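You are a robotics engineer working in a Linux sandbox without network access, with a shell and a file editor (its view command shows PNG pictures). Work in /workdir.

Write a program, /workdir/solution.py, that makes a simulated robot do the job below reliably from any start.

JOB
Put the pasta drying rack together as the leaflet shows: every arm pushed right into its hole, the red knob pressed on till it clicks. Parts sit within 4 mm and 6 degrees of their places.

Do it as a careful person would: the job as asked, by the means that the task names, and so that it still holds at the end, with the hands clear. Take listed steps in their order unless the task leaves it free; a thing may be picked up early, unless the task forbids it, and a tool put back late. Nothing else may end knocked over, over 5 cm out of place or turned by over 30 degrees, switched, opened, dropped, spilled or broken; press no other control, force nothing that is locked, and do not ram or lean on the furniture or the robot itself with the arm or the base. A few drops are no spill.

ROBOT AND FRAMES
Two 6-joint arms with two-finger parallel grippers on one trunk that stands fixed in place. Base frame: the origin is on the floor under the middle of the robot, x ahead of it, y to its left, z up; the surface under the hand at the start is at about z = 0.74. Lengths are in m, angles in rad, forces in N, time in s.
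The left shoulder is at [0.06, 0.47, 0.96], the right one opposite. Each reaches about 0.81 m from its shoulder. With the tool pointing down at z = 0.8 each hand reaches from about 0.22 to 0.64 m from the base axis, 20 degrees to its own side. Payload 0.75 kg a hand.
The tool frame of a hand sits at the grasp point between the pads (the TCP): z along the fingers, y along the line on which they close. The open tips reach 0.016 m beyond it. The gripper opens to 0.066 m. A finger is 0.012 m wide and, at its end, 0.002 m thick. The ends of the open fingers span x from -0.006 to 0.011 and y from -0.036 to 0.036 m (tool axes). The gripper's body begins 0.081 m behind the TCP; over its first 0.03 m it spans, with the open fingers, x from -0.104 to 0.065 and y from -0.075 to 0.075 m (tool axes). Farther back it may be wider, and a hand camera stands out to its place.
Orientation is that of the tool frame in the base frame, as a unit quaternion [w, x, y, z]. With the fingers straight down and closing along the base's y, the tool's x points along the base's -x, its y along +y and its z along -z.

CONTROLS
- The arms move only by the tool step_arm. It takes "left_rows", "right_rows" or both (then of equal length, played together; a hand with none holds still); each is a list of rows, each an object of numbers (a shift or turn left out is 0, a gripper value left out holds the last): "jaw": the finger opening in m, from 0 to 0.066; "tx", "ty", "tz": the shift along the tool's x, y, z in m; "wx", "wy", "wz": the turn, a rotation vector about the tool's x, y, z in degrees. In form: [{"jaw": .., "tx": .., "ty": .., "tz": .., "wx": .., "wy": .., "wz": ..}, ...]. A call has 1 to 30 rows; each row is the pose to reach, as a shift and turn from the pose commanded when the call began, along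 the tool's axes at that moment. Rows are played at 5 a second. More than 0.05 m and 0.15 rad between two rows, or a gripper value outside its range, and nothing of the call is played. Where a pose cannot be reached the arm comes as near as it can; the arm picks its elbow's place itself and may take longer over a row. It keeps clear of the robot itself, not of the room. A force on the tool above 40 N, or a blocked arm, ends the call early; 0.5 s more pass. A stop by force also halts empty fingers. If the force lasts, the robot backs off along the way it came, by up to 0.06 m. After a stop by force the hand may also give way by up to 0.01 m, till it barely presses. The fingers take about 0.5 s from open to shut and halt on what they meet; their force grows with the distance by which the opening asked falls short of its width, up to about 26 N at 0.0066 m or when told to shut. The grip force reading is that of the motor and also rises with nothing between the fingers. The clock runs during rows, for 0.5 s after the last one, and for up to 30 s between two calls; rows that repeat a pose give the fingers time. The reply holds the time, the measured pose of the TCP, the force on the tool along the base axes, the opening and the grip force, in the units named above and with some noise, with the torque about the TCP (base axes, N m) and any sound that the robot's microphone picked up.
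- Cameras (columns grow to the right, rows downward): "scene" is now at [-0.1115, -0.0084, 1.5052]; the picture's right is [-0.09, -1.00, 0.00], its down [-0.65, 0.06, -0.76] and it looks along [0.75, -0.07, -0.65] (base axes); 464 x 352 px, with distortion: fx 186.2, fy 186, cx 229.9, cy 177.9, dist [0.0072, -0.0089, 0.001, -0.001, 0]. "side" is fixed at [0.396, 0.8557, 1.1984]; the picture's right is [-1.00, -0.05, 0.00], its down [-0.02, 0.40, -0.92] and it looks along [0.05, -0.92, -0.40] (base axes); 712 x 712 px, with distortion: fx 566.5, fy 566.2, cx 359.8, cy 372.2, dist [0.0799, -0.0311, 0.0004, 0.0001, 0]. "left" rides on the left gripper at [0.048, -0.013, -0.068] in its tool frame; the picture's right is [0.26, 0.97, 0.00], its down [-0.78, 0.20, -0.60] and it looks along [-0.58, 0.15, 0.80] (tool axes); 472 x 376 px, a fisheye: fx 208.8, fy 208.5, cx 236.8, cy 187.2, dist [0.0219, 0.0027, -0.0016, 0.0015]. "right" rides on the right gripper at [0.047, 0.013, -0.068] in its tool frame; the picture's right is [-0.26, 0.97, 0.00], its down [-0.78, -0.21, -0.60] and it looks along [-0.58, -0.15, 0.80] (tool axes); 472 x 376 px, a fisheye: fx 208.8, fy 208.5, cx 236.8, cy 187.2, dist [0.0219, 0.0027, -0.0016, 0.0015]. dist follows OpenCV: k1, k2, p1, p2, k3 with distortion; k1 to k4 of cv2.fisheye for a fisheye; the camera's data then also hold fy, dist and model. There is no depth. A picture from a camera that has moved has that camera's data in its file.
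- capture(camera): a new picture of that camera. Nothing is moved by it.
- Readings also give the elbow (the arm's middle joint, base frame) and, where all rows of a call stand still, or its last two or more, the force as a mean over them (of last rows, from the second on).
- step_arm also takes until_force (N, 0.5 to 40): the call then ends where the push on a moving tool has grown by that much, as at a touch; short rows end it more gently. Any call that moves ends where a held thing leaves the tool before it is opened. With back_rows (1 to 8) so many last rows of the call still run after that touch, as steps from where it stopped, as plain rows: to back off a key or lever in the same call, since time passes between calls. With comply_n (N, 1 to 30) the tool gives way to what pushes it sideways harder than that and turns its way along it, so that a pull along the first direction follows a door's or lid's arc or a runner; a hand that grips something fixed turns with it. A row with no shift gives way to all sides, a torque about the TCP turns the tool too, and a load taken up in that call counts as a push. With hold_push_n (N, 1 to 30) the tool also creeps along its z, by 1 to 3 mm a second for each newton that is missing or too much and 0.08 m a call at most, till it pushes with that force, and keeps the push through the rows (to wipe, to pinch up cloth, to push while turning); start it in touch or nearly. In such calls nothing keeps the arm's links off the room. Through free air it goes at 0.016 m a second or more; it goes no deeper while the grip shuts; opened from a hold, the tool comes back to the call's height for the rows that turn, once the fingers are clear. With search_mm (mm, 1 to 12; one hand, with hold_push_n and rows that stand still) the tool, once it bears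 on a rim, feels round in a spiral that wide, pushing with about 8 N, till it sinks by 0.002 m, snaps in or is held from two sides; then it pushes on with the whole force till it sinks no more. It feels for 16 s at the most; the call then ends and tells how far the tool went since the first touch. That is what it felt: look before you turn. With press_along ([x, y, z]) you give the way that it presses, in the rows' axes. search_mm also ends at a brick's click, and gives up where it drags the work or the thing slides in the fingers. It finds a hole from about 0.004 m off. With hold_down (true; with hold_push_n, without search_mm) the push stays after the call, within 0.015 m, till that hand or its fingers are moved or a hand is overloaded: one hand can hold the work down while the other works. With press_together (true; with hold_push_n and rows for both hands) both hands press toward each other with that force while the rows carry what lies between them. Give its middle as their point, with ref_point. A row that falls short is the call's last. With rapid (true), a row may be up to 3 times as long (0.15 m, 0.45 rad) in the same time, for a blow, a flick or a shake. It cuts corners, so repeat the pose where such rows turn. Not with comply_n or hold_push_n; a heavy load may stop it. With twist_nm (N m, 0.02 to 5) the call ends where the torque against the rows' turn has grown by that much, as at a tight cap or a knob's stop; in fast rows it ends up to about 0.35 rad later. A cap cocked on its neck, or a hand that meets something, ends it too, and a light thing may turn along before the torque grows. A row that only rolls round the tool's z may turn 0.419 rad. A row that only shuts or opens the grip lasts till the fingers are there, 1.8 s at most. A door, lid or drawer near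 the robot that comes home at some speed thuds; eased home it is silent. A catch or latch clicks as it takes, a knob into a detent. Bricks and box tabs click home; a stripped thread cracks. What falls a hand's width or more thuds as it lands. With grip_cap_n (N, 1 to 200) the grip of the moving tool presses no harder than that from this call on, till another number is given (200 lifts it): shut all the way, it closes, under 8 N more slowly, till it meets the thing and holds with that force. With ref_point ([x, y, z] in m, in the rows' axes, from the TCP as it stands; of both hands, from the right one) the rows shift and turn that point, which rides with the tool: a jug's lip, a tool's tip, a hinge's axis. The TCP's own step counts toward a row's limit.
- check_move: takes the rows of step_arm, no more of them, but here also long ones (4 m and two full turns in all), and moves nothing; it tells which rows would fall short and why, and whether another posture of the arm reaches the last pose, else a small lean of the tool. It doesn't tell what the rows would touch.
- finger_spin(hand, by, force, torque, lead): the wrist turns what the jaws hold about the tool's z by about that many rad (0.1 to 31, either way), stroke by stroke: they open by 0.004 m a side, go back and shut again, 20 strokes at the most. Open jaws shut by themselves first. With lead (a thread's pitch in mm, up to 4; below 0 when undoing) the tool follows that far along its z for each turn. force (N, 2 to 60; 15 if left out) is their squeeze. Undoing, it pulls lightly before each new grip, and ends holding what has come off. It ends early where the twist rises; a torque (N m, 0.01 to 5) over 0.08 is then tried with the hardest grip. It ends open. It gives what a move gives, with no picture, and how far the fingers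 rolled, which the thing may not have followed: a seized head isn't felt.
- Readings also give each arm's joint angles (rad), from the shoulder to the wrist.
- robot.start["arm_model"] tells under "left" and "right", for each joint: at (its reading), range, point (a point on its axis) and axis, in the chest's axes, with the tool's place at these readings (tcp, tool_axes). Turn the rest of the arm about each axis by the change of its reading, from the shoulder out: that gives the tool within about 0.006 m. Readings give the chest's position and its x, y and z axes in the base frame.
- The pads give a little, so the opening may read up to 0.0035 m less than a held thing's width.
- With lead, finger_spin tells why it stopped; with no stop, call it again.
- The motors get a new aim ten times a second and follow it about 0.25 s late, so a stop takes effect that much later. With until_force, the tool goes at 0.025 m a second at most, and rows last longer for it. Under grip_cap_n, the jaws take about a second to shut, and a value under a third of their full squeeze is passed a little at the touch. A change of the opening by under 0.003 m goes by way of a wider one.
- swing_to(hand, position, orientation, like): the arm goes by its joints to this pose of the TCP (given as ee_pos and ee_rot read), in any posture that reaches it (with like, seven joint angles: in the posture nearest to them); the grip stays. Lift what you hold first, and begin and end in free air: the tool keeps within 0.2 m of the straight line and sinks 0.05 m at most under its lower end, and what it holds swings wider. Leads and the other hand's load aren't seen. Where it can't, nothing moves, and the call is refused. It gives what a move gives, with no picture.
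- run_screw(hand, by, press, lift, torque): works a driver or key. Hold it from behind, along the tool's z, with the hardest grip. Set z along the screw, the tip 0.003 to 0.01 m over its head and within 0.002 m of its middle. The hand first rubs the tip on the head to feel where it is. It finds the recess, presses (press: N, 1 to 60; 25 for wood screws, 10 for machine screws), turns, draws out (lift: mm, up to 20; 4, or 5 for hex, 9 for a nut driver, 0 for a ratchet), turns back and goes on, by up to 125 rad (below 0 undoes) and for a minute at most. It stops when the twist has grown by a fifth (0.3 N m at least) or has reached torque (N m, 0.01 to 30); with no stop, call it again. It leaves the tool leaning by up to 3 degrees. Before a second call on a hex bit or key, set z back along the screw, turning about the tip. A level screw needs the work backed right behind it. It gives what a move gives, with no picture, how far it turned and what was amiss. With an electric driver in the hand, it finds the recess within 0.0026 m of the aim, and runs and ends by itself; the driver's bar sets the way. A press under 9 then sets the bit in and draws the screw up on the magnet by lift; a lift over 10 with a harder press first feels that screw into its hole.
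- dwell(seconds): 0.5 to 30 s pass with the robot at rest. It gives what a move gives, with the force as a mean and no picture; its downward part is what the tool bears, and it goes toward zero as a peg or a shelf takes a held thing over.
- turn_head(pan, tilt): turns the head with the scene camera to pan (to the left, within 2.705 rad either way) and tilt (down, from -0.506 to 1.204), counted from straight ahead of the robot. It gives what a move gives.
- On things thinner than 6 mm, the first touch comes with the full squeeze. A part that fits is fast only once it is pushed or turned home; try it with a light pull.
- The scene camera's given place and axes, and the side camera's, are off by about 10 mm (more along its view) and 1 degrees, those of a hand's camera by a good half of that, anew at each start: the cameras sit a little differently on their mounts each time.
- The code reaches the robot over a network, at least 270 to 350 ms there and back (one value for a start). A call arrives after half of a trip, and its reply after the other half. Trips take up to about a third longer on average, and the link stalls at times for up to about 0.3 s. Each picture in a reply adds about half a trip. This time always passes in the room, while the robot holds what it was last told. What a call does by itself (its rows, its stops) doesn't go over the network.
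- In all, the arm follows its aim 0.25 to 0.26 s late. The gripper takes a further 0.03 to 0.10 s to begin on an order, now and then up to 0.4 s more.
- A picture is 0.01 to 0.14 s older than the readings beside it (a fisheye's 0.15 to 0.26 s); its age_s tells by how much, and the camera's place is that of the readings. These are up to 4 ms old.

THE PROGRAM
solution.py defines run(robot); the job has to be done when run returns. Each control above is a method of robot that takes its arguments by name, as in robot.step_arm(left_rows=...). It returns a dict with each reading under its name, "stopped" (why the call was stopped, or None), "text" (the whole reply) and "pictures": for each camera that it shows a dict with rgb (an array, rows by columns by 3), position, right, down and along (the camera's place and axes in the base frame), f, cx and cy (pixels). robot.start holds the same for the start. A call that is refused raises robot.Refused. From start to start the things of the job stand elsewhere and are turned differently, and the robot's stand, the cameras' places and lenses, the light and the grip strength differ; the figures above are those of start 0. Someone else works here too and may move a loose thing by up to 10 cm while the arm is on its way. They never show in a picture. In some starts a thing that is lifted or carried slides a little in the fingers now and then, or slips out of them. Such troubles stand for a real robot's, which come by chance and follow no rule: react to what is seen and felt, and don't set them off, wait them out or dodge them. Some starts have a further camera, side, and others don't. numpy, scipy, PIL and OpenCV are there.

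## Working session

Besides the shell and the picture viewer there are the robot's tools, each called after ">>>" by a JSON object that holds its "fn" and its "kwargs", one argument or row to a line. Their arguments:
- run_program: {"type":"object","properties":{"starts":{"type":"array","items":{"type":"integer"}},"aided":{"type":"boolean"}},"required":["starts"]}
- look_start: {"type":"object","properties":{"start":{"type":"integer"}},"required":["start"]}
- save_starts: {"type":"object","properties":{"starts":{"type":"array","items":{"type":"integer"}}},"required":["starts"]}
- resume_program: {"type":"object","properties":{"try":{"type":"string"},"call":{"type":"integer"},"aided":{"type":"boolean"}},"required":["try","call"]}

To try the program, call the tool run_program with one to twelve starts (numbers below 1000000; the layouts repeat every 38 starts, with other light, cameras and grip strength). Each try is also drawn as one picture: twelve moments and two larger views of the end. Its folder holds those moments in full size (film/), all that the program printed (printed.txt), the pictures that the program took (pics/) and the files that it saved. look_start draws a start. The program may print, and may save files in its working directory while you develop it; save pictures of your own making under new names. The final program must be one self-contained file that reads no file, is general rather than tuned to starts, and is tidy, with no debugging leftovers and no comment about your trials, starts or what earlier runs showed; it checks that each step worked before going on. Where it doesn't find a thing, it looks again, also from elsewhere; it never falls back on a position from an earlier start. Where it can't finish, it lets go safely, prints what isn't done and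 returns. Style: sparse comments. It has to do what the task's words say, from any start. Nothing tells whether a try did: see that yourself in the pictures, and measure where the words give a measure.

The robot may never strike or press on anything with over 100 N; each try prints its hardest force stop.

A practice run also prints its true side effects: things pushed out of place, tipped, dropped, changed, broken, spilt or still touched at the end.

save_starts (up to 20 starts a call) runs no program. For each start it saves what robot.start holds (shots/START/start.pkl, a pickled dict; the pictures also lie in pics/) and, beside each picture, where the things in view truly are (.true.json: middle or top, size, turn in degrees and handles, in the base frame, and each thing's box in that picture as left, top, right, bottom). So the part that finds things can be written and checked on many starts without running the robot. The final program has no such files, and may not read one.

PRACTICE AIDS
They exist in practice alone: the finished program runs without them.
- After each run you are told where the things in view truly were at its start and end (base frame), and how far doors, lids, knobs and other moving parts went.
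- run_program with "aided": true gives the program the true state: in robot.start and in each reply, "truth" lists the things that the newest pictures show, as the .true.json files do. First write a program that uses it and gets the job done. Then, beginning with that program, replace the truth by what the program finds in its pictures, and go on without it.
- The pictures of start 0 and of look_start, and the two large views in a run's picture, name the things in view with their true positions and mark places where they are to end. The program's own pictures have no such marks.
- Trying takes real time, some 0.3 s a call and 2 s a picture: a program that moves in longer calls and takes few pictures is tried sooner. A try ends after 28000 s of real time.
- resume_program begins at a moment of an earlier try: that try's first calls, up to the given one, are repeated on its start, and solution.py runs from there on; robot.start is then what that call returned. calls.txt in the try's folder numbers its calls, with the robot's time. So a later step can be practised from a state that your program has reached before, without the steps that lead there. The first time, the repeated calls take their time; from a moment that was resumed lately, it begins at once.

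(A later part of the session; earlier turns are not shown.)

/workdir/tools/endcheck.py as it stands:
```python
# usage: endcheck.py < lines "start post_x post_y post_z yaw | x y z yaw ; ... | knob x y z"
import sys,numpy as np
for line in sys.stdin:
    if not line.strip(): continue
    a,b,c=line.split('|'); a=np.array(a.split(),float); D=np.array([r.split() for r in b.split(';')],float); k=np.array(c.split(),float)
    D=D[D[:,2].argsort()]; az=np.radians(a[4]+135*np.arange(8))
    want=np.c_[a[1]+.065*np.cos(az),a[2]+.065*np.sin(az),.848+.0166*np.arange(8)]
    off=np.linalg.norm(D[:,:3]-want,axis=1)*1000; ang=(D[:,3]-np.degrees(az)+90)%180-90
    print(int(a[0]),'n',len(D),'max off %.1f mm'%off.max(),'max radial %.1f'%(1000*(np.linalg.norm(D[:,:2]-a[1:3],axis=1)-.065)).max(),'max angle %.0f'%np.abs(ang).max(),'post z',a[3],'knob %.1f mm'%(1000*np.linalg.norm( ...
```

>>> {"fn": "run_program", "kwargs": {
  "starts": [1137,1138,1139,1140,1141,1142,1143,1144,1145,1146,1147,1148]
}}

```text
start 1137: the program ran to its end; ended at 1038 s after 698 calls; force stops 0; side effects: none; picture: runs/080_start1137/film.png
truly, at the start (base frame, m): rack foot middle [0.468, -0.082, 0.753], turned -112.0 degrees; rack post middle [0.285, 0.245, 0.862], turned -53.0 degrees; drying arm middle [0.362, 0.21, 0.77], turned -86.0 degrees; drying arm middle [0.376, -0.353, 0.77], turned -92.0 degrees; drying arm middle [0.41, 0.213, 0.77], turned -86.0 degrees; drying arm middle [0.424, -0.355, 0.77], turned -92.0 degrees; drying arm middle [0.458, 0.216, 0.77], turned -86.0 degrees; drying arm middle [0.472, -0.357, 0.77], turned -92.0 degrees; drying arm middle [0.506, 0.219, 0.77], turned -86.0 degrees; drying arm middle [0.52, -0.359, 0.77], turned -92.0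 degrees; top knob middle [0.675, -0.311, 0.761], turned 167.0 degrees; drying board middle [0.488, 0.218, 0.756], turned -86.0 degrees; drying board middle [0.5, -0.358, 0.754], turned -92.0 degrees
truly, at the end (base frame, m): rack foot middle [0.472, -0.004, 0.753], turned -120.0 degrees; rack post middle [0.472, -0.004, 0.867], turned -120.0 degrees; drying arm middle [0.537, 0.011, 0.865], turned 13.0 degrees; drying arm middle [0.439, -0.062, 0.848], turned 60.0 degrees; drying arm middle [0.457, 0.061, 0.964], turned -77.0 degrees; drying arm middle [0.507, 0.053, 0.914], turned -121.0 degrees; drying arm middle [0.408, -0.019, 0.931], turned 14.0 degrees; drying arm middle [0.53, -0.037, 0.947], turned 150.0 degrees; drying arm middle [0.487, -0.069, 0.897], turned 103.0 degrees; drying arm middle [0.414, 0.028, 0.881], turned 151.0 degrees; top knob middle [0.472, -0.004, 1.0], turned -133.0 degrees; drying board middle [0.501, -0.358, 0.754], turned -92.0 degrees
The rack is put together.

start 1138: the program ran to its end; ended at 1055 s after 681 calls; force stops 0; side effects: none; picture: runs/080_start1138/film.png
truly, at the start (base frame, m): rack foot middle [0.463, 0.039, 0.753], turned 64.0 degrees; rack post middle [0.514, 0.187, 0.862], turned -2.0 degrees; drying arm middle [0.299, 0.38, 0.77], turned -90.0 degrees; drying arm middle [0.333, -0.184, 0.77], turned -96.0 degrees; drying arm middle [0.347, 0.38, 0.77], turned -90.0 degrees; drying arm middle [0.381, -0.189, 0.77], turned -96.0 degrees; drying arm middle [0.395, 0.38, 0.77], turned -90.0 degrees; drying arm middle [0.429, -0.194, 0.77], turned -96.0 degrees; drying arm middle [0.443, 0.38, 0.77], turned -90.0 degrees; drying arm middle [0.476, -0.199, 0.77], turned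 -96.0 degrees; top knob middle [0.603, -0.258, 0.773], turned 158.0 degrees; drying board middle [0.425, 0.38, 0.756], turned -90.0 degrees; drying board middle [0.456, -0.197, 0.754], turned -96.0 degrees
truly, at the end (base frame, m): rack foot middle [0.456, 0.038, 0.753], turned 55.0 degrees; rack post middle [0.456, 0.038, 0.867], turned -124.0 degrees; drying arm middle [0.522, 0.049, 0.865], turned 9.0 degrees; drying arm middle [0.419, -0.017, 0.848], turned 56.0 degrees; drying arm middle [0.468, -0.027, 0.898], turned -80.0 degrees; drying arm middle [0.511, 0.002, 0.947], turned -34.0 degrees; drying arm middle [0.446, 0.104, 0.964], turned 99.0 degrees; drying arm middle [0.493, 0.093, 0.914], turned 56.0 degrees; drying arm middle [0.391, 0.028, 0.931], turned -171.0 degrees; drying arm middle [0.401, 0.074, 0.881], turned 147.0 degrees; top knob middle [0.456, 0.038, 1.0], turned -119.0 degrees; drying board middle [0.423, 0.38, 0.756], turned -90.0 degrees
The rack is put together.

start 1139: the program ran to its end; ended at 1155 s after 733 calls; force stops 1, the hardest at 40 N; side effects: none; picture: runs/080_start1139/film.png
truly, at the start (base frame, m): rack foot middle [0.556, -0.019, 0.753], turned 146.0 degrees; rack post middle [0.771, 0.147, 0.862], turned -28.0 degrees; drying arm middle [0.448, 0.297, 0.77], turned -78.0 degrees; drying arm middle [0.465, -0.255, 0.77], turned -94.0 degrees; drying arm middle [0.495, 0.307, 0.77], turned -78.0 degrees; drying arm middle [0.513, -0.258, 0.77], turned -94.0 degrees; drying arm middle [0.542, 0.316, 0.77], turned -78.0 degrees; drying arm middle [0.561, -0.262, 0.77], turned -94.0 degrees; drying arm middle [0.589, 0.326, 0.77], turned -78.0 degrees; drying arm middle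 [0.609, -0.265, 0.77], turned -94.0 degrees; top knob middle [0.717, -0.209, 0.773], turned 139.0 degrees; drying board middle [0.572, 0.323, 0.756], turned -78.0 degrees
truly, at the end (base frame, m): rack foot middle [0.466, -0.008, 0.753], turned 61.0 degrees; rack post middle [0.466, -0.008, 0.867], turned -119.0 degrees; drying arm middle [0.486, -0.071, 0.898], turned -73.0 degrees; drying arm middle [0.407, 0.022, 0.881], turned 153.0 degrees; drying arm middle [0.402, -0.025, 0.931], turned -165.0 degrees; drying arm middle [0.436, -0.067, 0.848], turned -117.0 degrees; drying arm middle [0.53, 0.009, 0.865], turned -165.0 degrees; drying arm middle [0.498, 0.05, 0.914], turned 61.0 degrees; drying arm middle [0.449, 0.056, 0.964], turned -75.0 degrees; drying arm middle [0.525, -0.039, 0.947], turned -28.0 degrees; top knob middle [0.466, -0.008, 1.0], turned 168.0 degrees
The rack is put together.

start 1140: the program ran to its end; ended at 1191 s after 766 calls; force stops 0; side effects: none; picture: runs/080_start1140/film.png
truly, at the start (base frame, m): rack foot middle [0.412, 0.001, 0.753], turned 110.0 degrees; rack post middle [0.695, 0.236, 0.862], turned -60.0 degrees; drying arm middle [0.393, 0.295, 0.77], turned -99.0 degrees; drying arm middle [0.424, -0.346, 0.77], turned -64.0 degrees; drying arm middle [0.441, 0.288, 0.77], turned -99.0 degrees; drying arm middle [0.467, -0.325, 0.77], turned -64.0 degrees; drying arm middle [0.488, 0.28, 0.77], turned -99.0 degrees; drying arm middle [0.51, -0.304, 0.77], turned -64.0 degrees; drying arm middle [0.535, 0.273, 0.77], turned -99.0 degrees; drying arm middle [0.553, -0.283, 0.77], turned -64.0 degrees; top knob middle [0.615, -0.248, 0.773], turned 112.0 degrees; drying board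 middle [0.535, -0.291, 0.754], turned -64.0 degrees; drying board middle [0.518, 0.276, 0.756], turned -99.0 degrees
truly, at the end (base frame, m): rack foot middle [0.446, -0.004, 0.753], turned 45.0 degrees; rack post middle [0.446, -0.004, 0.867], turned -134.0 degrees; drying arm middle [0.513, -0.005, 0.865], turned 0.0 degrees; drying arm middle [0.399, 0.043, 0.881], turned 135.0 degrees; drying arm middle [0.38, -0.004, 0.931], turned -180.0 degrees; drying arm middle [0.4, -0.052, 0.848], turned -134.0 degrees; drying arm middle [0.445, -0.071, 0.898], turned 89.0 degrees; drying arm middle [0.494, 0.043, 0.914], turned 44.0 degrees; drying arm middle [0.447, 0.062, 0.964], turned -91.0 degrees; drying arm middle [0.492, -0.052, 0.947], turned -46.0 degrees; top knob middle [0.446, -0.004, 1.0], turned 97.0 degrees
The rack is put together.

start 1141: the program ran to its end; ended at 1072 s after 698 calls; force stops 0; side effects: none; picture: runs/080_start1141/film.png
truly, at the start (base frame, m): rack foot middle [0.599, -0.067, 0.753], turned 26.0 degrees; rack post middle [0.58, 0.3, 0.874], turned -107.0 degrees; drying arm middle [0.333, 0.178, 0.77], turned -71.0 degrees; drying arm middle [0.351, -0.37, 0.77], turned -90.0 degrees; drying arm middle [0.379, 0.194, 0.77], turned -71.0 degrees; drying arm middle [0.399, -0.37, 0.77], turned -90.0 degrees; drying arm middle [0.424, 0.209, 0.77], turned -71.0 degrees; drying arm middle [0.447, -0.37, 0.77], turned -90.0 degrees; drying arm middle [0.469, 0.225, 0.77], turned -71.0 degrees; drying arm middle [0.495, -0.37, 0.77], turned -90.0 degrees; top knob middle [0.65, -0.32, 0.761], turned 125.0 degrees; drying board middle [0.452, 0.219, 0.756], turned -71.0 degrees
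truly, at the end (base frame, m): rack foot middle [0.465, -0.011, 0.753], turned -30.0 degrees; rack post middle [0.465, -0.011, 0.867], turned -119.0 degrees; drying arm middle [0.401, -0.028, 0.931], turned 15.0 degrees; drying arm middle [0.496, 0.048, 0.914], turned -118.0 degrees; drying arm middle [0.447, 0.053, 0.964], turned -74.0 degrees; drying arm middle [0.523, -0.043, 0.947], turned 151.0 degrees; drying arm middle [0.481, -0.075, 0.898], turned -76.0 degrees; drying arm middle [0.433, -0.069, 0.848], turned 61.0 degrees; drying arm middle [0.529, 0.005, 0.865], turned -166.0 degrees; drying arm middle [0.407, 0.021, 0.881], turned -28.0 degrees; top knob middle [0.465, -0.011, 1.0], turned -175.0 degrees; drying board middle [0.475, -0.37, 0.754], turned -90.0 degrees
The rack is put together.

start 1142: the program ran to its end; ended at 1121 s after 711 calls; force stops 0; side effects: none; picture: runs/080_start1142/film.png
truly, at the start (base frame, m): rack foot middle [0.388, 0.034, 0.753], turned -103.0 degrees; rack post middle [0.661, 0.045, 0.862], turned 81.0 degrees; drying arm middle [0.315, 0.308, 0.77], turned -86.0 degrees; drying arm middle [0.343, -0.256, 0.77], turned -87.0 degrees; drying arm middle [0.363, 0.312, 0.77], turned -86.0 degrees; drying arm middle [0.391, -0.254, 0.77], turned -87.0 degrees; drying arm middle [0.411, 0.315, 0.77], turned -86.0 degrees; drying arm middle [0.439, -0.251, 0.77], turned -87.0 degrees; drying arm middle [0.459, 0.319, 0.77], turned -86.0 degrees; drying arm middle [0.487, -0.249, 0.77], turned -87.0 degrees; top knob middle [0.658, -0.237, 0.761], turned 89.0 degrees; drying board middle [0.441, 0.318, 0.756], turned -86.0 degrees; drying board middle [0.467, -0.25, 0.754], turned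 -87.0 degrees
truly, at the end (base frame, m): rack foot middle [0.451, -0.002, 0.753], turned -164.0 degrees; rack post middle [0.451, -0.002, 0.867], turned 16.0 degrees; drying arm middle [0.469, -0.066, 0.881], turned -74.0 degrees; drying arm middle [0.393, 0.03, 0.865], turned -28.0 degrees; drying arm middle [0.515, 0.016, 0.848], turned 15.0 degrees; drying arm middle [0.482, 0.057, 0.897], turned 63.0 degrees; drying arm middle [0.388, -0.022, 0.914], turned -162.0 degrees; drying arm middle [0.42, -0.06, 0.964], turned -118.0 degrees; drying arm middle [0.433, 0.062, 0.947], turned 106.0 degrees; drying arm middle [0.51, -0.033, 0.931], turned -28.0 degrees; top knob middle [0.451, -0.002, 1.0], turned 89.0 degrees; drying board middle [0.44, 0.318, 0.756], turned -86.0 degrees; drying board middle [0.47, -0.249, 0.754], turned -87.0 degrees
The rack is put together.

start 1143: the program ran to its end; ended at 1108 s after 709 calls; force stops 0; side effects: none; picture: runs/080_start1143/film.png
truly, at the start (base frame, m): rack foot middle [0.547, 0.104, 0.753], turned 2.0 degrees; rack post middle [0.427, 0.226, 0.862], turned -167.0 degrees; drying arm middle [0.47, 0.308, 0.77], turned -87.0 degrees; drying arm middle [0.479, -0.259, 0.77], turned -93.0 degrees; drying arm middle [0.517, 0.311, 0.77], turned -87.0 degrees; drying arm middle [0.527, -0.262, 0.77], turned -93.0 degrees; drying arm middle [0.565, 0.314, 0.77], turned -87.0 degrees; drying arm middle [0.575, -0.264, 0.77], turned -93.0 degrees; drying arm middle [0.613, 0.316, 0.77], turned -87.0 degrees; drying arm middle [0.623, -0.266, 0.77], turned -93.0 degrees; top knob middle [0.73, -0.298, 0.773], turned 30.0 degrees; drying board middle [0.595, 0.315, 0.756],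 turned -87.0 degrees; drying board middle [0.603, -0.265, 0.754], turned -93.0 degrees
truly, at the end (base frame, m): rack foot middle [0.474, -0.014, 0.753], turned -78.0 degrees; rack post middle [0.474, -0.014, 0.867], turned 12.0 degrees; drying arm middle [0.486, -0.079, 0.881], turned 100.0 degrees; drying arm middle [0.418, 0.022, 0.865], turned 148.0 degrees; drying arm middle [0.539, -0.001, 0.848], turned -169.0 degrees; drying arm middle [0.509, 0.043, 0.898], turned 58.0 degrees; drying arm middle [0.409, -0.029, 0.914], turned 13.0 degrees; drying arm middle [0.529, -0.051, 0.931], turned -34.0 degrees; drying arm middle [0.463, 0.051, 0.947], turned -80.0 degrees; drying arm middle [0.438, -0.069, 0.964], turned -123.0 degrees; top knob middle [0.474, -0.014, 1.0], turned 54.0 degrees
The rack is put together.

start 1144: the program ran to its end; ended at 1017 s after 696 calls; force stops 0; side effects: none; picture: runs/080_start1144/film.png
truly, at the start (base frame, m): rack foot middle [0.451, 0.028, 0.753], turned -68.0 degrees; rack post middle [0.609, 0.153, 0.862], turned 158.0 degrees; drying arm middle [0.411, 0.304, 0.77], turned -88.0 degrees; drying arm middle [0.414, -0.197, 0.77], turned -113.0 degrees; drying arm middle [0.459, 0.306, 0.77], turned -88.0 degrees; drying arm middle [0.458, -0.216, 0.77], turned -113.0 degrees; drying arm middle [0.507, 0.307, 0.77], turned -88.0 degrees; drying arm middle [0.502, -0.235, 0.77], turned -113.0 degrees; drying arm middle [0.555, 0.308, 0.77], turned -88.0 degrees; drying arm middle [0.546, -0.254, 0.77], turned -113.0 degrees; top knob middle [0.626, -0.32, 0.773], turned 14.0 degrees; drying board middle [0.537, 0.308, 0.756], turned -88.0 degrees; drying board middle [0.528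, -0.246, 0.754], turned -113.0 degrees
truly, at the end (base frame, m): rack foot middle [0.473, 0.037, 0.753], turned -160.0 degrees; rack post middle [0.473, 0.037, 0.867], turned 19.0 degrees; drying arm middle [0.536, 0.058, 0.848], turned 19.0 degrees; drying arm middle [0.5, 0.098, 0.898], turned -114.0 degrees; drying arm middle [0.494, -0.026, 0.881], turned 108.0 degrees; drying arm middle [0.445, -0.023, 0.964], turned -115.0 degrees; drying arm middle [0.453, 0.1, 0.947], turned -72.0 degrees; drying arm middle [0.533, 0.01, 0.931], turned -25.0 degrees; drying arm middle [0.41, 0.017, 0.914], turned 18.0 degrees; drying arm middle [0.413, 0.065, 0.865], turned 155.0 degrees; top knob middle [0.473, 0.037, 1.0], turned 76.0 degrees
The rack is put together.

start 1145: the program ran to its end; ended at 1073 s after 691 calls; force stops 0; side effects: none; picture: runs/080_start1145/film.png
truly, at the start (base frame, m): rack foot middle [0.555, -0.079, 0.753], turned -137.0 degrees; rack post middle [0.646, 0.076, 0.862], turned -164.0 degrees; drying arm middle [0.325, 0.224, 0.77], turned -89.0 degrees; drying arm middle [0.335, -0.376, 0.77], turned -84.0 degrees; drying arm middle [0.373, 0.225, 0.77], turned -89.0 degrees; drying arm middle [0.383, -0.371, 0.77], turned -84.0 degrees; drying arm middle [0.421, 0.225, 0.77], turned -89.0 degrees; drying arm middle [0.43, -0.367, 0.77], turned -84.0 degrees; drying arm middle [0.469, 0.225, 0.77], turned -89.0 degrees; drying arm middle [0.478, -0.362, 0.77], turned -84.0 degrees; top knob middle [0.605, -0.394, 0.773], turned 122.0 degrees; drying board middle [0.451, 0.225, 0.756], turned -89.0 degrees; drying board middle [0.458, -0.364, 0.754], turned -84.0 degrees
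truly, at the end (base frame, m): rack foot middle [0.469, -0.012, 0.753], turned -120.0 degrees; rack post middle [0.469, -0.012, 0.867], turned -120.0 degrees; drying arm middle [0.532, 0.006, 0.865], turned 16.0 degrees; drying arm middle [0.5, 0.046, 0.914], turned -119.0 degrees; drying arm middle [0.453, 0.052, 0.964], turned -76.0 degrees; drying arm middle [0.526, -0.045, 0.947], turned 150.0 degrees; drying arm middle [0.404, -0.029, 0.93], turned -165.0 degrees; drying arm middle [0.436, -0.07, 0.848], turned 61.0 degrees; drying arm middle [0.485, -0.077, 0.898], turned 104.0 degrees; drying arm middle [0.411, 0.02, 0.881], turned -29.0 degrees; top knob middle [0.469, -0.012, 1.0], turned 89.0 degrees; drying board middle [0.459, -0.364, 0.754], turned -84.0 degrees
The rack is put together.

start 1146: the program ran to its end; ended at 1081 s after 708 calls; force stops 0; side effects: none; picture: runs/080_start1146/film.png
truly, at the start (base frame, m): rack foot middle [0.511, 0.115, 0.753], turned 180.0 degrees; rack post middle [0.638, 0.08, 0.862], turned -158.0 degrees; drying arm middle [0.399, 0.376, 0.77], turned -91.0 degrees; drying arm middle [0.406, -0.173, 0.77], turned -107.0 degrees; drying arm middle [0.447, 0.375, 0.77], turned -91.0 degrees; drying arm middle [0.452, -0.188, 0.77], turned -107.0 degrees; drying arm middle [0.495, 0.375, 0.77], turned -91.0 degrees; drying arm middle [0.498, -0.202, 0.77], turned -107.0 degrees; drying arm middle [0.543, 0.374, 0.77], turned -91.0 degrees; drying arm middle [0.544, -0.216, 0.77], turned -107.0 degrees; top knob middle [0.618, -0.183, 0.773], turned 30.0 degrees; drying board middle [0.525, 0.374, 0.756], turned -91.0 degrees; drying board middle [0.524, -0.21, 0.754], turned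 -107.0 degrees
truly, at the end (base frame, m): rack foot middle [0.456, 0.061, 0.753], turned 138.0 degrees; rack post middle [0.456, 0.061, 0.867], turned -132.0 degrees; drying arm middle [0.522, 0.063, 0.865], turned 1.0 degrees; drying arm middle [0.505, 0.016, 0.947], turned -43.0 degrees; drying arm middle [0.454, 0.127, 0.964], turned 91.0 degrees; drying arm middle [0.5, 0.111, 0.914], turned 48.0 degrees; drying arm middle [0.458, -0.005, 0.898], turned 92.0 degrees; drying arm middle [0.406, 0.105, 0.881], turned 139.0 degrees; drying arm middle [0.389, 0.059, 0.93], turned 2.0 degrees; drying arm middle [0.411, 0.012, 0.848], turned -133.0 degrees; top knob middle [0.456, 0.061, 1.0], turned 75.0 degrees; drying board middle [0.525, 0.374, 0.756], turned -91.0 degrees
The rack is put together.

start 1147: the program ran to its end; ended at 1013 s after 692 calls; force stops 0; side effects: none; picture: runs/080_start1147/film.png
truly, at the start (base frame, m): rack foot middle [0.442, 0.156, 0.753], turned 104.0 degrees; rack post middle [0.658, 0.297, 0.862], turned 164.0 degrees; drying arm middle [0.341, 0.379, 0.77], turned -90.0 degrees; drying arm middle [0.34, -0.203, 0.77], turned -85.0 degrees; drying arm middle [0.389, 0.379, 0.77], turned -90.0 degrees; drying arm middle [0.387, -0.199, 0.77], turned -85.0 degrees; drying arm middle [0.437, 0.379, 0.77], turned -90.0 degrees; drying arm middle [0.435, -0.195, 0.77], turned -85.0 degrees; drying arm middle [0.485, 0.38, 0.77], turned -90.0 degrees; drying arm middle [0.483, -0.191, 0.77], turned -85.0 degrees; top knob middle [0.611, -0.184, 0.773], turned 107.0 degrees; drying board middle [0.463, -0.192, 0.754], turned -85.0 degrees; drying board middle [0.467, 0.38, 0.756], turned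 -90.0 degrees
truly, at the end (base frame, m): rack foot middle [0.451, 0.036, 0.753], turned 14.0 degrees; rack post middle [0.451, 0.036, 0.867], turned 14.0 degrees; drying arm middle [0.387, 0.02, 0.914], turned -166.0 degrees; drying arm middle [0.394, 0.07, 0.865], turned -31.0 degrees; drying arm middle [0.436, 0.1, 0.947], turned 103.0 degrees; drying arm middle [0.485, 0.093, 0.898], turned 59.0 degrees; drying arm middle [0.466, -0.029, 0.881], turned -77.0 degrees; drying arm middle [0.416, -0.02, 0.964], turned -122.0 degrees; drying arm middle [0.516, 0.051, 0.848], turned 13.0 degrees; drying arm middle [0.508, 0.003, 0.931], turned -30.0 degrees; top knob middle [0.451, 0.036, 1.0], turned 105.0 degrees; drying board middle [0.466, 0.38, 0.756], turned -90.0 degrees
The rack is put together.

start 1148: the program ran to its end; ended at 1099 s after 706 calls; force stops 0; side effects: none; picture: runs/080_start1148/film.png
truly, at the start (base frame, m): rack foot middle [0.473, 0.133, 0.753], turned -92.0 degrees; rack post middle [0.649, 0.117, 0.862], turned -18.0 degrees; drying arm middle [0.351, 0.364, 0.77], turned -87.0 degrees; drying arm middle [0.377, -0.207, 0.77], turned -91.0 degrees; drying arm middle [0.399, 0.366, 0.77], turned -87.0 degrees; drying arm middle [0.425, -0.208, 0.77], turned -91.0 degrees; drying arm middle [0.447, 0.368, 0.77], turned -87.0 degrees; drying arm middle [0.473, -0.209, 0.77], turned -91.0 degrees; drying arm middle [0.495, 0.37, 0.77], turned -87.0 degrees; drying arm middle [0.521, -0.21, 0.77], turned -91.0 degrees; top knob middle [0.64, -0.178, 0.773], turned -103.0 degrees; drying board middle [0.477, 0.369, 0.756], turned -87.0 degrees; drying board middle [0.501, -0.21, 0.754], turned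 -91.0 degrees
truly, at the end (base frame, m): rack foot middle [0.461, 0.01, 0.753], turned -119.0 degrees; rack post middle [0.461, 0.01, 0.867], turned -119.0 degrees; drying arm middle [0.525, 0.026, 0.865], turned 14.0 degrees; drying arm middle [0.43, -0.049, 0.848], turned 62.0 degrees; drying arm middle [0.478, -0.055, 0.898], turned -76.0 degrees; drying arm middle [0.403, 0.042, 0.881], turned 151.0 degrees; drying arm middle [0.397, -0.008, 0.931], turned -164.0 degrees; drying arm middle [0.518, -0.024, 0.947], turned -31.0 degrees; drying arm middle [0.443, 0.073, 0.964], turned 105.0 degrees; drying arm middle [0.494, 0.067, 0.914], turned 60.0 degrees; top knob middle [0.461, 0.01, 1.0], turned -119.0 degrees; drying board middle [0.474, 0.37, 0.756], turned -87.0 degrees
The rack is put together.
```

```bash
cd /workdir && python3 tools/endcheck.py <<'E'
1137 0.472 -0.004 0.867 -120 | 0.537 0.011 0.865 13; 0.439 -0.062 0.848 60; 0.457 0.061 0.964 -77; 0.507 0.053 0.914 -121; 0.408 -0.019 0.931 14; 0.53 -0.037 0.947 150; 0.487 -0.069 0.897 103; 0.414 0.028 0.881 151 | 0.472 -0.004 1.0
1138 0.456 0.038 0.867 -124 | 0.522 0.049 0.865 9; 0.419 -0.017 0.848 56; 0.468 -0.027 0.898 -80; 0.511 0.002 0.947 -34; 0.446 0.104 0.964 99; 0.493 0.093 0.914 56; 0.391 0.028 0.931 -171; 0.401 0.074 0.881 147 | 0.456 0.038 1.0
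1139 0.466 -0.008 0.867 -119 | 0.486 -0.071 0.898 -73; 0.407 0.022 0.881 153; 0.402 -0.025 0.931 -165; 0.436 -0.067 0.848 -117; 0.53 0.009 0.865 -165; 0.498 0.05 0.914 61; 0.449 0.056 0.964 -75; 0.525 -0.039 0.947 -28 | 0.466 -0.008 1.0
1140 0.446 -0.004 0.867 -134 | 0.513 -0.005 0.865 0; 0.399 0.043 0.881 135; 0.38 -0.004 0.931 -180; 0.4 -0.052 0.848 -134; 0.445 -0.071 0.898 89; 0.494 0.043 0.914 44; 0.447 0.062 0.964 -91; 0.492 -0.052 0.947 -46 | 0.446 -0.004 1.0
1141 0.465 -0.011 0.867 -119 | 0.401 -0.028 0.931 15; 0.496 0.048 0.914 -118; 0.447 0.053 0.964 -74; 0.523 -0.043 0.947 151; 0.481 -0.075 0.898 -76; 0.433 -0.069 0.848 61; 0.529 0.005 0.865 -166; 0.407 0.021 0.881 -28 | 0.465 -0.011 1.0
1142 0.451 -0.002 0.867 16 | 0.469 -0.066 0.881 -74; 0.393 0.03 0.865 -28; 0.515 0.016 0.848 15; 0.482 0.057 0.897 63; 0.388 -0.022 0.914 -162; 0.42 -0.06 0.964 -118; 0.433 0.062 0.947 106; 0.51 -0.033 0.931 -28 | 0.451 -0.002 1.0
1143 0.474 -0.014 0.867 12 | 0.486 -0.079 0.881 100; 0.418 0.022 0.865 148; 0.539 -0.001 0.848 -169; 0.509 0.043 0.898 58; 0.409 -0.029 0.914 13; 0.529 -0.051 0.931 -34; 0.463 0.051 0.947 -80; 0.438 -0.069 0.964 -123 | 0.474 -0.014 1.0
1144 0.473 0.037 0.867 19 | 0.536 0.058 0.848 19; 0.5 0.098 0.898 -114; 0.494 -0.026 0.881 108; 0.445 -0.023 0.964 -115; 0.453 0.1 0.947 -72; 0.533 0.01 0.931 -25; 0.41 0.017 0.914 18; 0.413 0.065 0.865 155 | 0.473 0.037 1.0
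1145 0.469 -0.012 0.867 -120 | 0.532 0.006 0.865 16; 0.5 0.046 0.914 -119; 0.453 0.052 0.964 -76; 0.526 -0.045 0.947 150; 0.404 -0.029 0.93 -165; 0.436 -0.07 0.848 61; 0.485 -0.077 0.898 104; 0.411 0.02 0.881 -29 | 0.469 -0.012 1.0
1146 0.456 0.061 0.867 -132 | 0.522 0.063 0.865 1; 0.505 0.016 0.947 -43; 0.454 0.127 0.964 91; 0.5 0.111 0.914 48; 0.458 -0.005 0.898 92; 0.406 0.105 0.881 139; 0.389 0.059 0.93 2; 0.411 0.012 0.848 -133 | 0.456 0.061 1.0
1147 0.451 0.036 0.867 14 | 0.387 0.02 0.914 -166; 0.394 0.07 0.865 -31; 0.436 0.1 0.947 103; 0.485 0.093 0.898 59; 0.466 -0.029 0.881 -77; 0.416 -0.02 0.964 -122; 0.516 0.051 0.848 13; 0.508 0.003 0.931 -30 | 0.451 0.036 1.0
1148 0.461 0.01 0.867 -119 | 0.525 0.026 0.865 14; 0.43 -0.049 0.848 62; 0.478 -0.055 0.898 -76; 0.403 0.042 0.881 151; 0.397 -0.008 0.931 -164; 0.518 -0.024 0.947 -31; 0.443 0.073 0.964 105; 0.494 0.067 0.914 60 | 0.461 0.01 1.0
E
ls runs/080_start1139; grep -n -i -E "stop|force" runs/080_start1139/calls.txt | head; cat runs/080_start1139/printed.txt
```

```text
1137 n 8 max off 3.0 mm max radial 1.9 max angle 2 post z 0.867 knob 0.0 mm
1138 n 8 max off 3.3 mm max radial 1.9 max angle 2 post z 0.867 knob 0.0 mm
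1139 n 8 max off 2.6 mm max radial 1.6 max angle 2 post z 0.867 knob 0.0 mm
1140 n 8 max off 3.0 mm max radial 2.2 max angle 2 post z 0.867 knob 0.0 mm
1141 n 8 max off 2.5 mm max radial 1.6 max angle 2 post z 0.867 knob 0.0 mm
1142 n 8 max off 2.4 mm max radial 1.6 max angle 2 post z 0.867 knob 0.0 mm
1143 n 8 max off 2.9 mm max radial 1.9 max angle 2 post z 0.867 knob 0.0 mm
1144 n 8 max off 3.0 mm max radial 1.7 max angle 2 post z 0.867 knob 0.0 mm
1145 n 8 max off 2.4 mm max radial 2.2 max angle 1 post z 0.867 knob 0.0 mm
1146 n 8 max off 2.7 mm max radial 2.0 max angle 2 post z 0.867 knob 0.0 mm
1147 n 8 max off 2.1 mm max radial 1.7 max angle 1 post z 0.867 knob 0.0 mm
1148 n 8 max off 2.7 mm max radial 2.2 max angle 2 post z 0.867 knob 0.0 mm
calls.txt
film
film.png
pics
printed.txt
solution.py
The rack is put together.
```

View /workdir/runs/080_start1139/film.png

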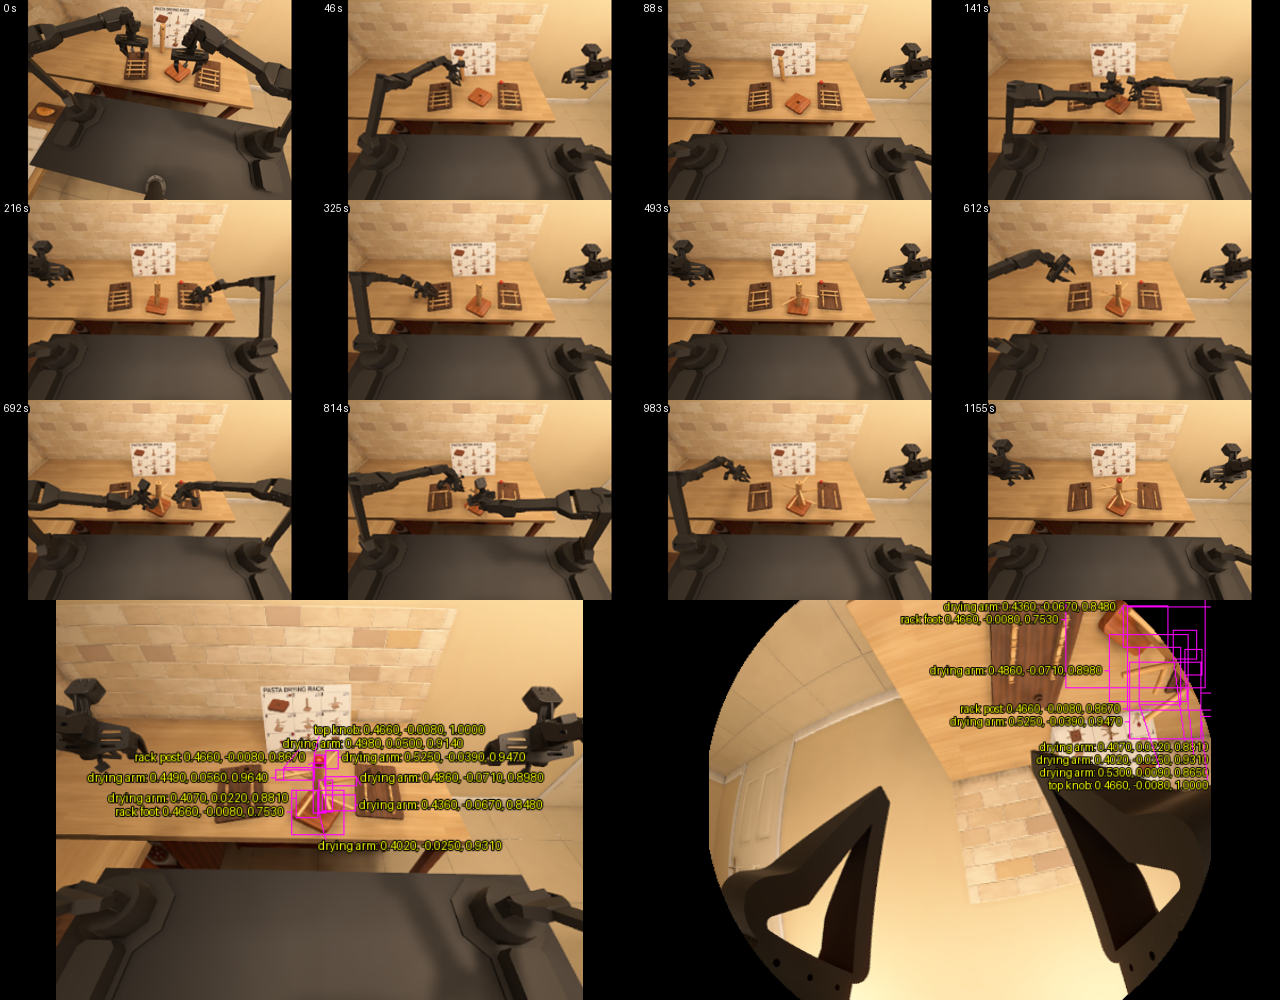

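```bash
cd /workdir && sed -n 50,125p runs/080_start1139/calls.txt | awk '{printf "%s:%s:%s  ", $1,$2,$4} END{print ""}'; echo; sed -n 50,125p runs/080_start1141/calls.txt | awk '{printf "%s:%s:%s  ", $1,$2,$4} END{print ""}'; echo; tail -90 runs/080_start1139/calls.txt | awk '{printf "%s:%s:%s  ", $1,$2,$4} END{print ""}'; ls runs/080_start1139/pics | grep scene | grep png | tr '\n' ' '; echo; ls runs/080_start1141/pics | grep scene | grep png | tr '\n' ' '; cat tmp/r2.py
```

```text
50:88.4:capture  51:90.5:capture  52:94.0:swing_to  53:95.7:swing_to  54:96.1:capture  55:99.7:swing_to  56:102.0:swing_to  57:103.4:swing_to  58:103.7:capture  59:105.9:capture  60:108.4:step_arm  61:108.7:capture  62:110.5:step_arm  63:111.5:step_arm  64:112.6:step_arm  65:113.8:step_arm  66:115.2:step_arm  67:116.7:step_arm  68:119.3:step_arm  69:119.7:capture  70:122.9:swing_to  71:124.7:swing_to  72:125.0:capture  73:128.6:step_arm  74:133.1:step_arm  75:133.4:capture  76:135.0:capture  77:138.1:step_arm  78:138.4:capture  79:139.7:step_arm  80:140.7:step_arm  81:141.8:step_arm  82:142.9:step_arm  83:144.0:step_arm  84:145.1:step_arm  85:146.2:step_arm  86:147.3:step_arm  87:148.5:step_arm  88:149.7:step_arm  89:150.1:capture  90:151.5:step_arm  91:151.8:capture  92:153.7:step_arm  93:154.0:capture  94:155.3:step_arm  95:156.7:step_arm  96:158.2:step_arm  97:160.0:step_arm  98:160.3:capture  99:163.2:swing_to  100:164.7:swing_to  101:166.2:swing_to  102:168.1:swing_to  103:169.9:swing_to  104:171.6:swing_to  105:171.9:capture  106:175.2:swing_to  107:176.9:swing_to  108:177.2:capture  109:180.4:step_arm  110:180.7:capture  111:183.2:step_arm  112:183.6:capture  113:185.0:step_arm  114:186.5:step_arm  115:187.9:step_arm  116:194.8:step_arm  117:195.9:step_arm  118:197.1:step_arm  119:198.6:step_arm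  120:200.6:step_arm  121:200.9:capture  122:203.6:swing_to  123:205.2:swing_to  124:206.8:swing_to  125:209.2:swing_to  

50:86.9:swing_to  51:88.7:swing_to  52:89.0:capture  53:90.9:capture  54:94.2:swing_to  55:95.7:swing_to  56:96.0:capture  57:98.8:swing_to  58:100.6:swing_to  59:102.3:swing_to  60:103.5:swing_to  61:103.8:capture  62:105.5:capture  63:108.1:step_arm  64:108.4:capture  65:109.8:step_arm  66:110.8:step_arm  67:112.0:step_arm  68:113.4:step_arm  69:116.0:step_arm  70:116.3:capture  71:119.8:swing_to  72:121.4:swing_to  73:121.7:capture  74:124.6:step_arm  75:128.6:step_arm  76:128.9:capture  77:130.4:capture  78:133.5:step_arm  79:133.8:capture  80:135.0:step_arm  81:136.3:step_arm  82:137.3:step_arm  83:138.3:step_arm  84:139.3:step_arm  85:140.3:step_arm  86:141.3:step_arm  87:142.4:step_arm  88:143.4:step_arm  89:144.4:step_arm  90:144.7:capture  91:146.6:step_arm  92:146.9:capture  93:148.7:step_arm  94:149.9:step_arm  95:151.3:step_arm  96:153.2:step_arm  97:153.5:capture  98:156.2:swing_to  99:157.7:swing_to  100:159.2:swing_to  101:160.8:swing_to  102:162.4:swing_to  103:162.8:capture  104:165.9:swing_to  105:167.5:swing_to  106:167.8:capture  107:170.6:step_arm  108:170.9:capture  109:173.3:step_arm  110:173.6:capture  111:175.0:step_arm  112:176.0:step_arm  113:177.4:step_arm  114:178.8:step_arm  115:185.6:step_arm  116:186.7:step_arm  117:188.5:step_arm  118:190.1:step_arm  119:191.9:step_arm  120:192.2:capture  121:194.6:swing_to  122:196.1:swing_to  123:197.6:swing_to  124:199.4:swing_to  125:201.2:swing_to  

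644:1009.8:swing_to  645:1011.6:swing_to  646:1012.0:capture  647:1013.8:capture  648:1018.3:step_arm  649:1018.7:capture  650:1019.2:capture  651:1022.5:step_arm  652:1023.6:step_arm  653:1024.6:step_arm  654:1025.7:step_arm  655:1026.7:step_arm  656:1027.8:step_arm  657:1028.1:capture  658:1030.9:step_arm  659:1033.2:step_arm  660:1033.5:capture  661:1037.1:step_arm  662:1037.5:capture  663:1040.7:step_arm  664:1041.0:capture  665:1043.7:step_arm  666:1045.1:step_arm  667:1046.6:step_arm  668:1048.8:step_arm  669:1050.1:swing_to  670:1051.3:swing_to  671:1051.6:capture  672:1055.1:swing_to  673:1056.8:swing_to  674:1058.1:swing_to  675:1060.5:swing_to  676:1060.8:capture  677:1064.2:swing_to  678:1066.0:swing_to  679:1066.3:capture  680:1069.9:swing_to  681:1070.3:capture  682:1072.3:capture  683:1074.9:step_arm  684:1075.2:capture  685:1076.7:step_arm  686:1078.1:step_arm  687:1080.5:step_arm  688:1081.7:step_arm  689:1084.4:step_arm  690:1084.7:capture  691:1088.4:swing_to  692:1089.9:step_arm  693:1090.2:capture  694:1093.6:swing_to  695:1094.7:swing_to  696:1095.9:step_arm  697:1097.5:swing_to  698:1099.2:swing_to  699:1101.1:swing_to  700:1102.9:swing_to  701:1103.3:capture  702:1106.9:swing_to  703:1107.2:capture  704:1111.3:swing_to  705:1112.9:swing_to  706:1113.2:capture  707:1114.8:capture  708:1118.7:step_arm  709:1119.0:capture  710:1119.5:capture  711:1122.3:step_arm  712:1123.4:step_arm  713:1124.5:step_arm  714:1125.7:step_arm  715:1126.7:step_arm  716:1127.8:step_arm  717:1128.8:step_arm  718:1129.8:step_arm  719:1130.9:step_arm  720:1132.0:step_arm  721:1132.3:capture  722:1135.1:step_arm  723:1135.4:capture  724:1140.9:step_arm  725:1142.0:swing_to  726:1143.0:step_arm  727:1144.5:step_arm  728:1145.9:step_arm  729:1147.8:step_arm  730:1148.1:capture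  731:1151.5:swing_to  732:1153.0:swing_to  733:1155.3:swing_to  
000_scene.png 013_scene.png 047_scene.png 063_scene.png 064_scene.png 128_scene.png 206_scene.png 286_scene.png 359_scene.png 439_scene.png 466_scene.png 522_scene.png 598_scene.png 655_scene.png 729_scene.png 754_scene.png 
000_scene.png 013_scene.png 047_scene.png 065_scene.png 066_scene.png 125_scene.png 208_scene.png 285_scene.png 364_scene.png 440_scene.png 494_scene.png 571_scene.png 630_scene.png 701_scene.png import sys,cv2,numpy as np
run=sys.argv[1]; names=sys.argv[2:]
ims=[cv2.imread(f'/workdir/runs/{run}/pics/{n}.png') for n in names]
h,w=376,472; cols=3
S=np.zeros(((len(ims)+cols-1)//cols*h,cols*w,3),np.uint8)
for k,(im,n) in enumerate(zip(ims,names)):
    cv2.putText(im,n,(3,14),0,0.5,(0,255,0),1)
    S[k//cols*h:k//cols*h+im.shape[0],k%cols*w:k%cols*w+im.shape[1]]=im
cv2.imwrite('/workdir/tmp/a.png',S)
```

```bash
cd /workdir && ls runs/080_start1139/pics | grep png | tail -22 | tr '\n' ' '
```

```text
702_right.png 709_right.png 712_right.png 715_right.png 717_right.png 724_left.png 729_scene.png 732_right.png 734_right.png 735_right.png 737_right.png 743_right.png 746_left.png 754_scene.png 756_left.png 759_right.png 760_left.png 762_right.png 763_left.png 774_left.png 776_left.png 783_left.png 
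```

```bash
cd /workdir && python3 tmp/r2.py 080_start1139 737_right 743_right 746_left 754_scene 756_left 759_right
```

```text
(no output)
```

View /workdir/tmp/a.png

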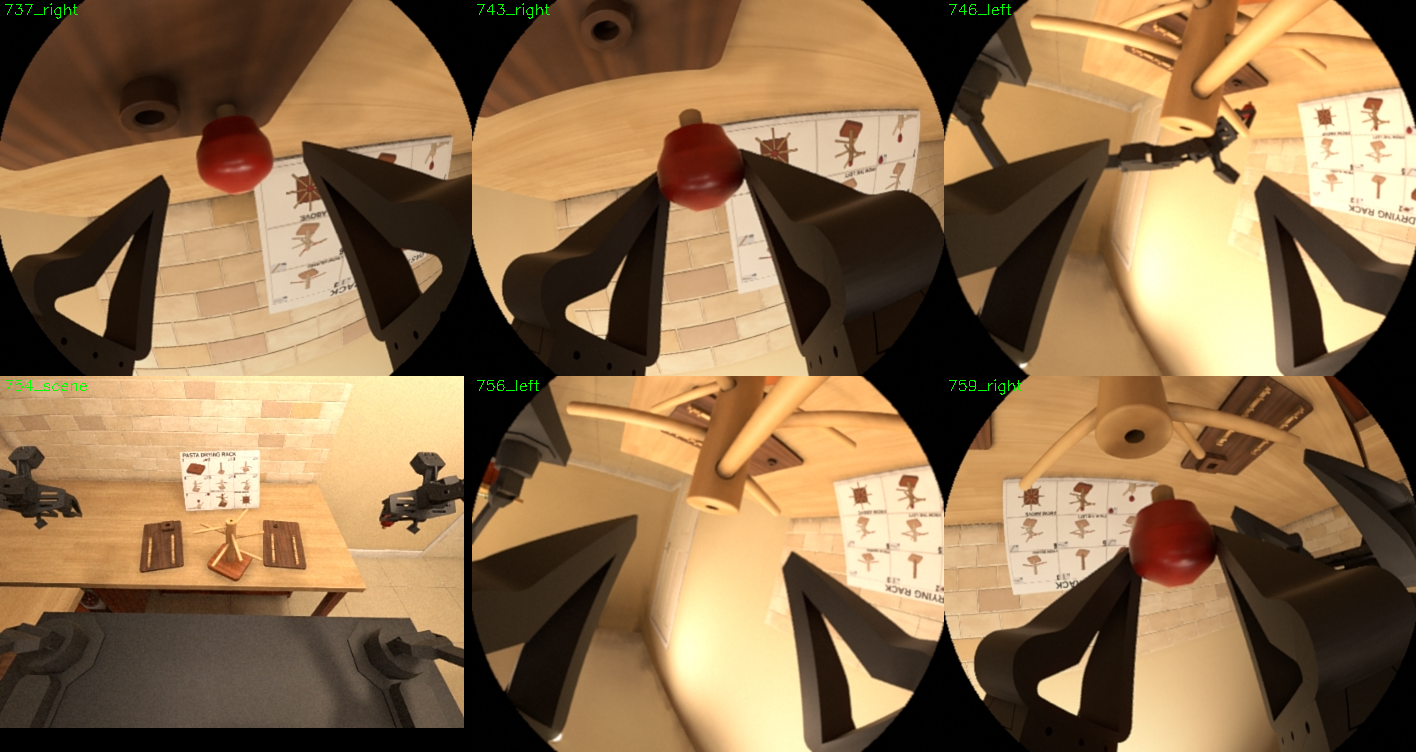

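```bash
cd /workdir && python3 tmp/r2.py 080_start1139 655_scene 729_scene 732_right 734_right 735_right 737_right
```

```text
(no output)
```

View /workdir/tmp/a.png

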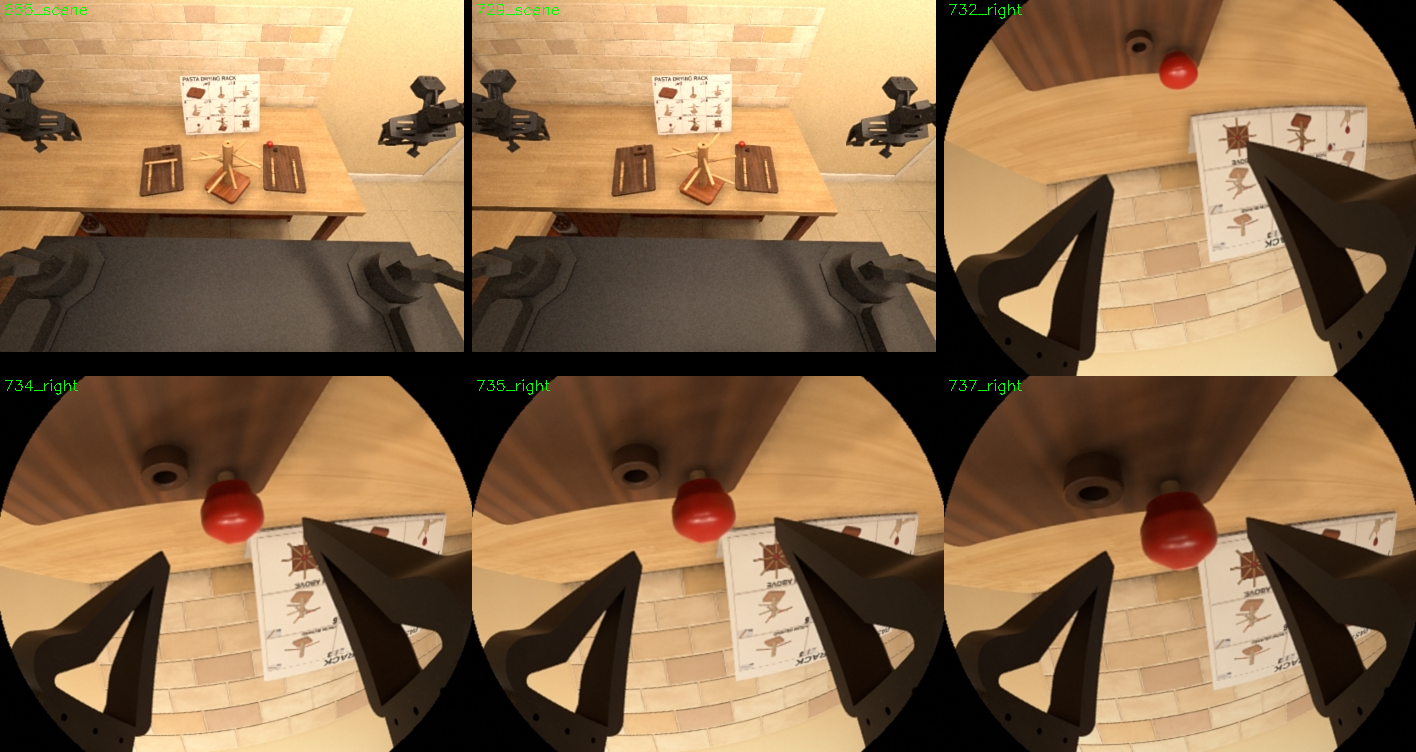

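```bash
cd /workdir && for s in $(seq 1137 1148); do echo -n "$s: "; ls runs/080_start$s/pics | grep scene.png | sed 's/_scene.png//' | tr '\n' ' '; echo; done
```

```text
1137: 000 013 045 062 063 116 173 275 350 444 499 572 629 702 
1138: 000 012 045 046 097 158 252 335 409 460 536 588 688 
1139: 000 013 047 063 064 128 206 286 359 439 466 522 598 655 729 754 
1140: 000 014 050 067 068 120 204 286 362 435 486 605 668 780 
1141: 000 013 047 065 066 125 208 285 364 440 494 571 630 701 
1142: 000 013 049 066 067 122 208 286 366 442 526 585 665 721 
1143: 000 013 057 076 077 135 194 269 355 445 521 577 651 707 
1144: 000 013 047 048 098 160 219 300 404 478 573 649 704 
1145: 000 013 047 055 073 074 124 206 287 368 441 497 578 631 701 
1146: 000 013 046 063 080 081 137 194 270 343 420 471 540 595 700 
1147: 000 013 046 063 064 116 179 259 337 410 504 575 651 704 
1148: 000 013 046 062 063 118 187 265 344 430 505 582 637 716 
```

```bash
cd /workdir && ls runs/080_start1139/pics | grep png | awk -F_ '$1>=439 && $1<=480' | tr '\n' ' '; echo; ls runs/080_start1145/pics | grep png | awk -F_ '$1>=47 && $1<=74' | tr '\n' ' '; echo; ls runs/080_start1146/pics | grep png | awk -F_ '$1>=46 && $1<=81' | tr '\n' ' '
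```

```text
439_scene.png 443_right.png 445_right.png 446_right.png 448_right.png 454_right.png 455_right.png 466_scene.png 470_right.png 472_right.png 474_right.png 
047_scene.png 051_right.png 055_scene.png 059_right.png 073_scene.png 074_scene.png 
046_scene.png 050_left.png 063_scene.png 067_left.png 080_scene.png 081_scene.png 
```

```bash
cd /workdir && python3 tmp/r2.py 080_start1139 439_scene 443_right 448_right 454_right 455_right 466_scene && cp tmp/a.png tmp/b.png && python3 tmp/r2.py 080_start1145 047_scene 051_right 055_scene 059_right 073_scene && cp tmp/a.png tmp/c.png && python3 tmp/r2.py 080_start1146 046_scene 050_left 063_scene 067_left 080_scene
```

```text
(no output)
```

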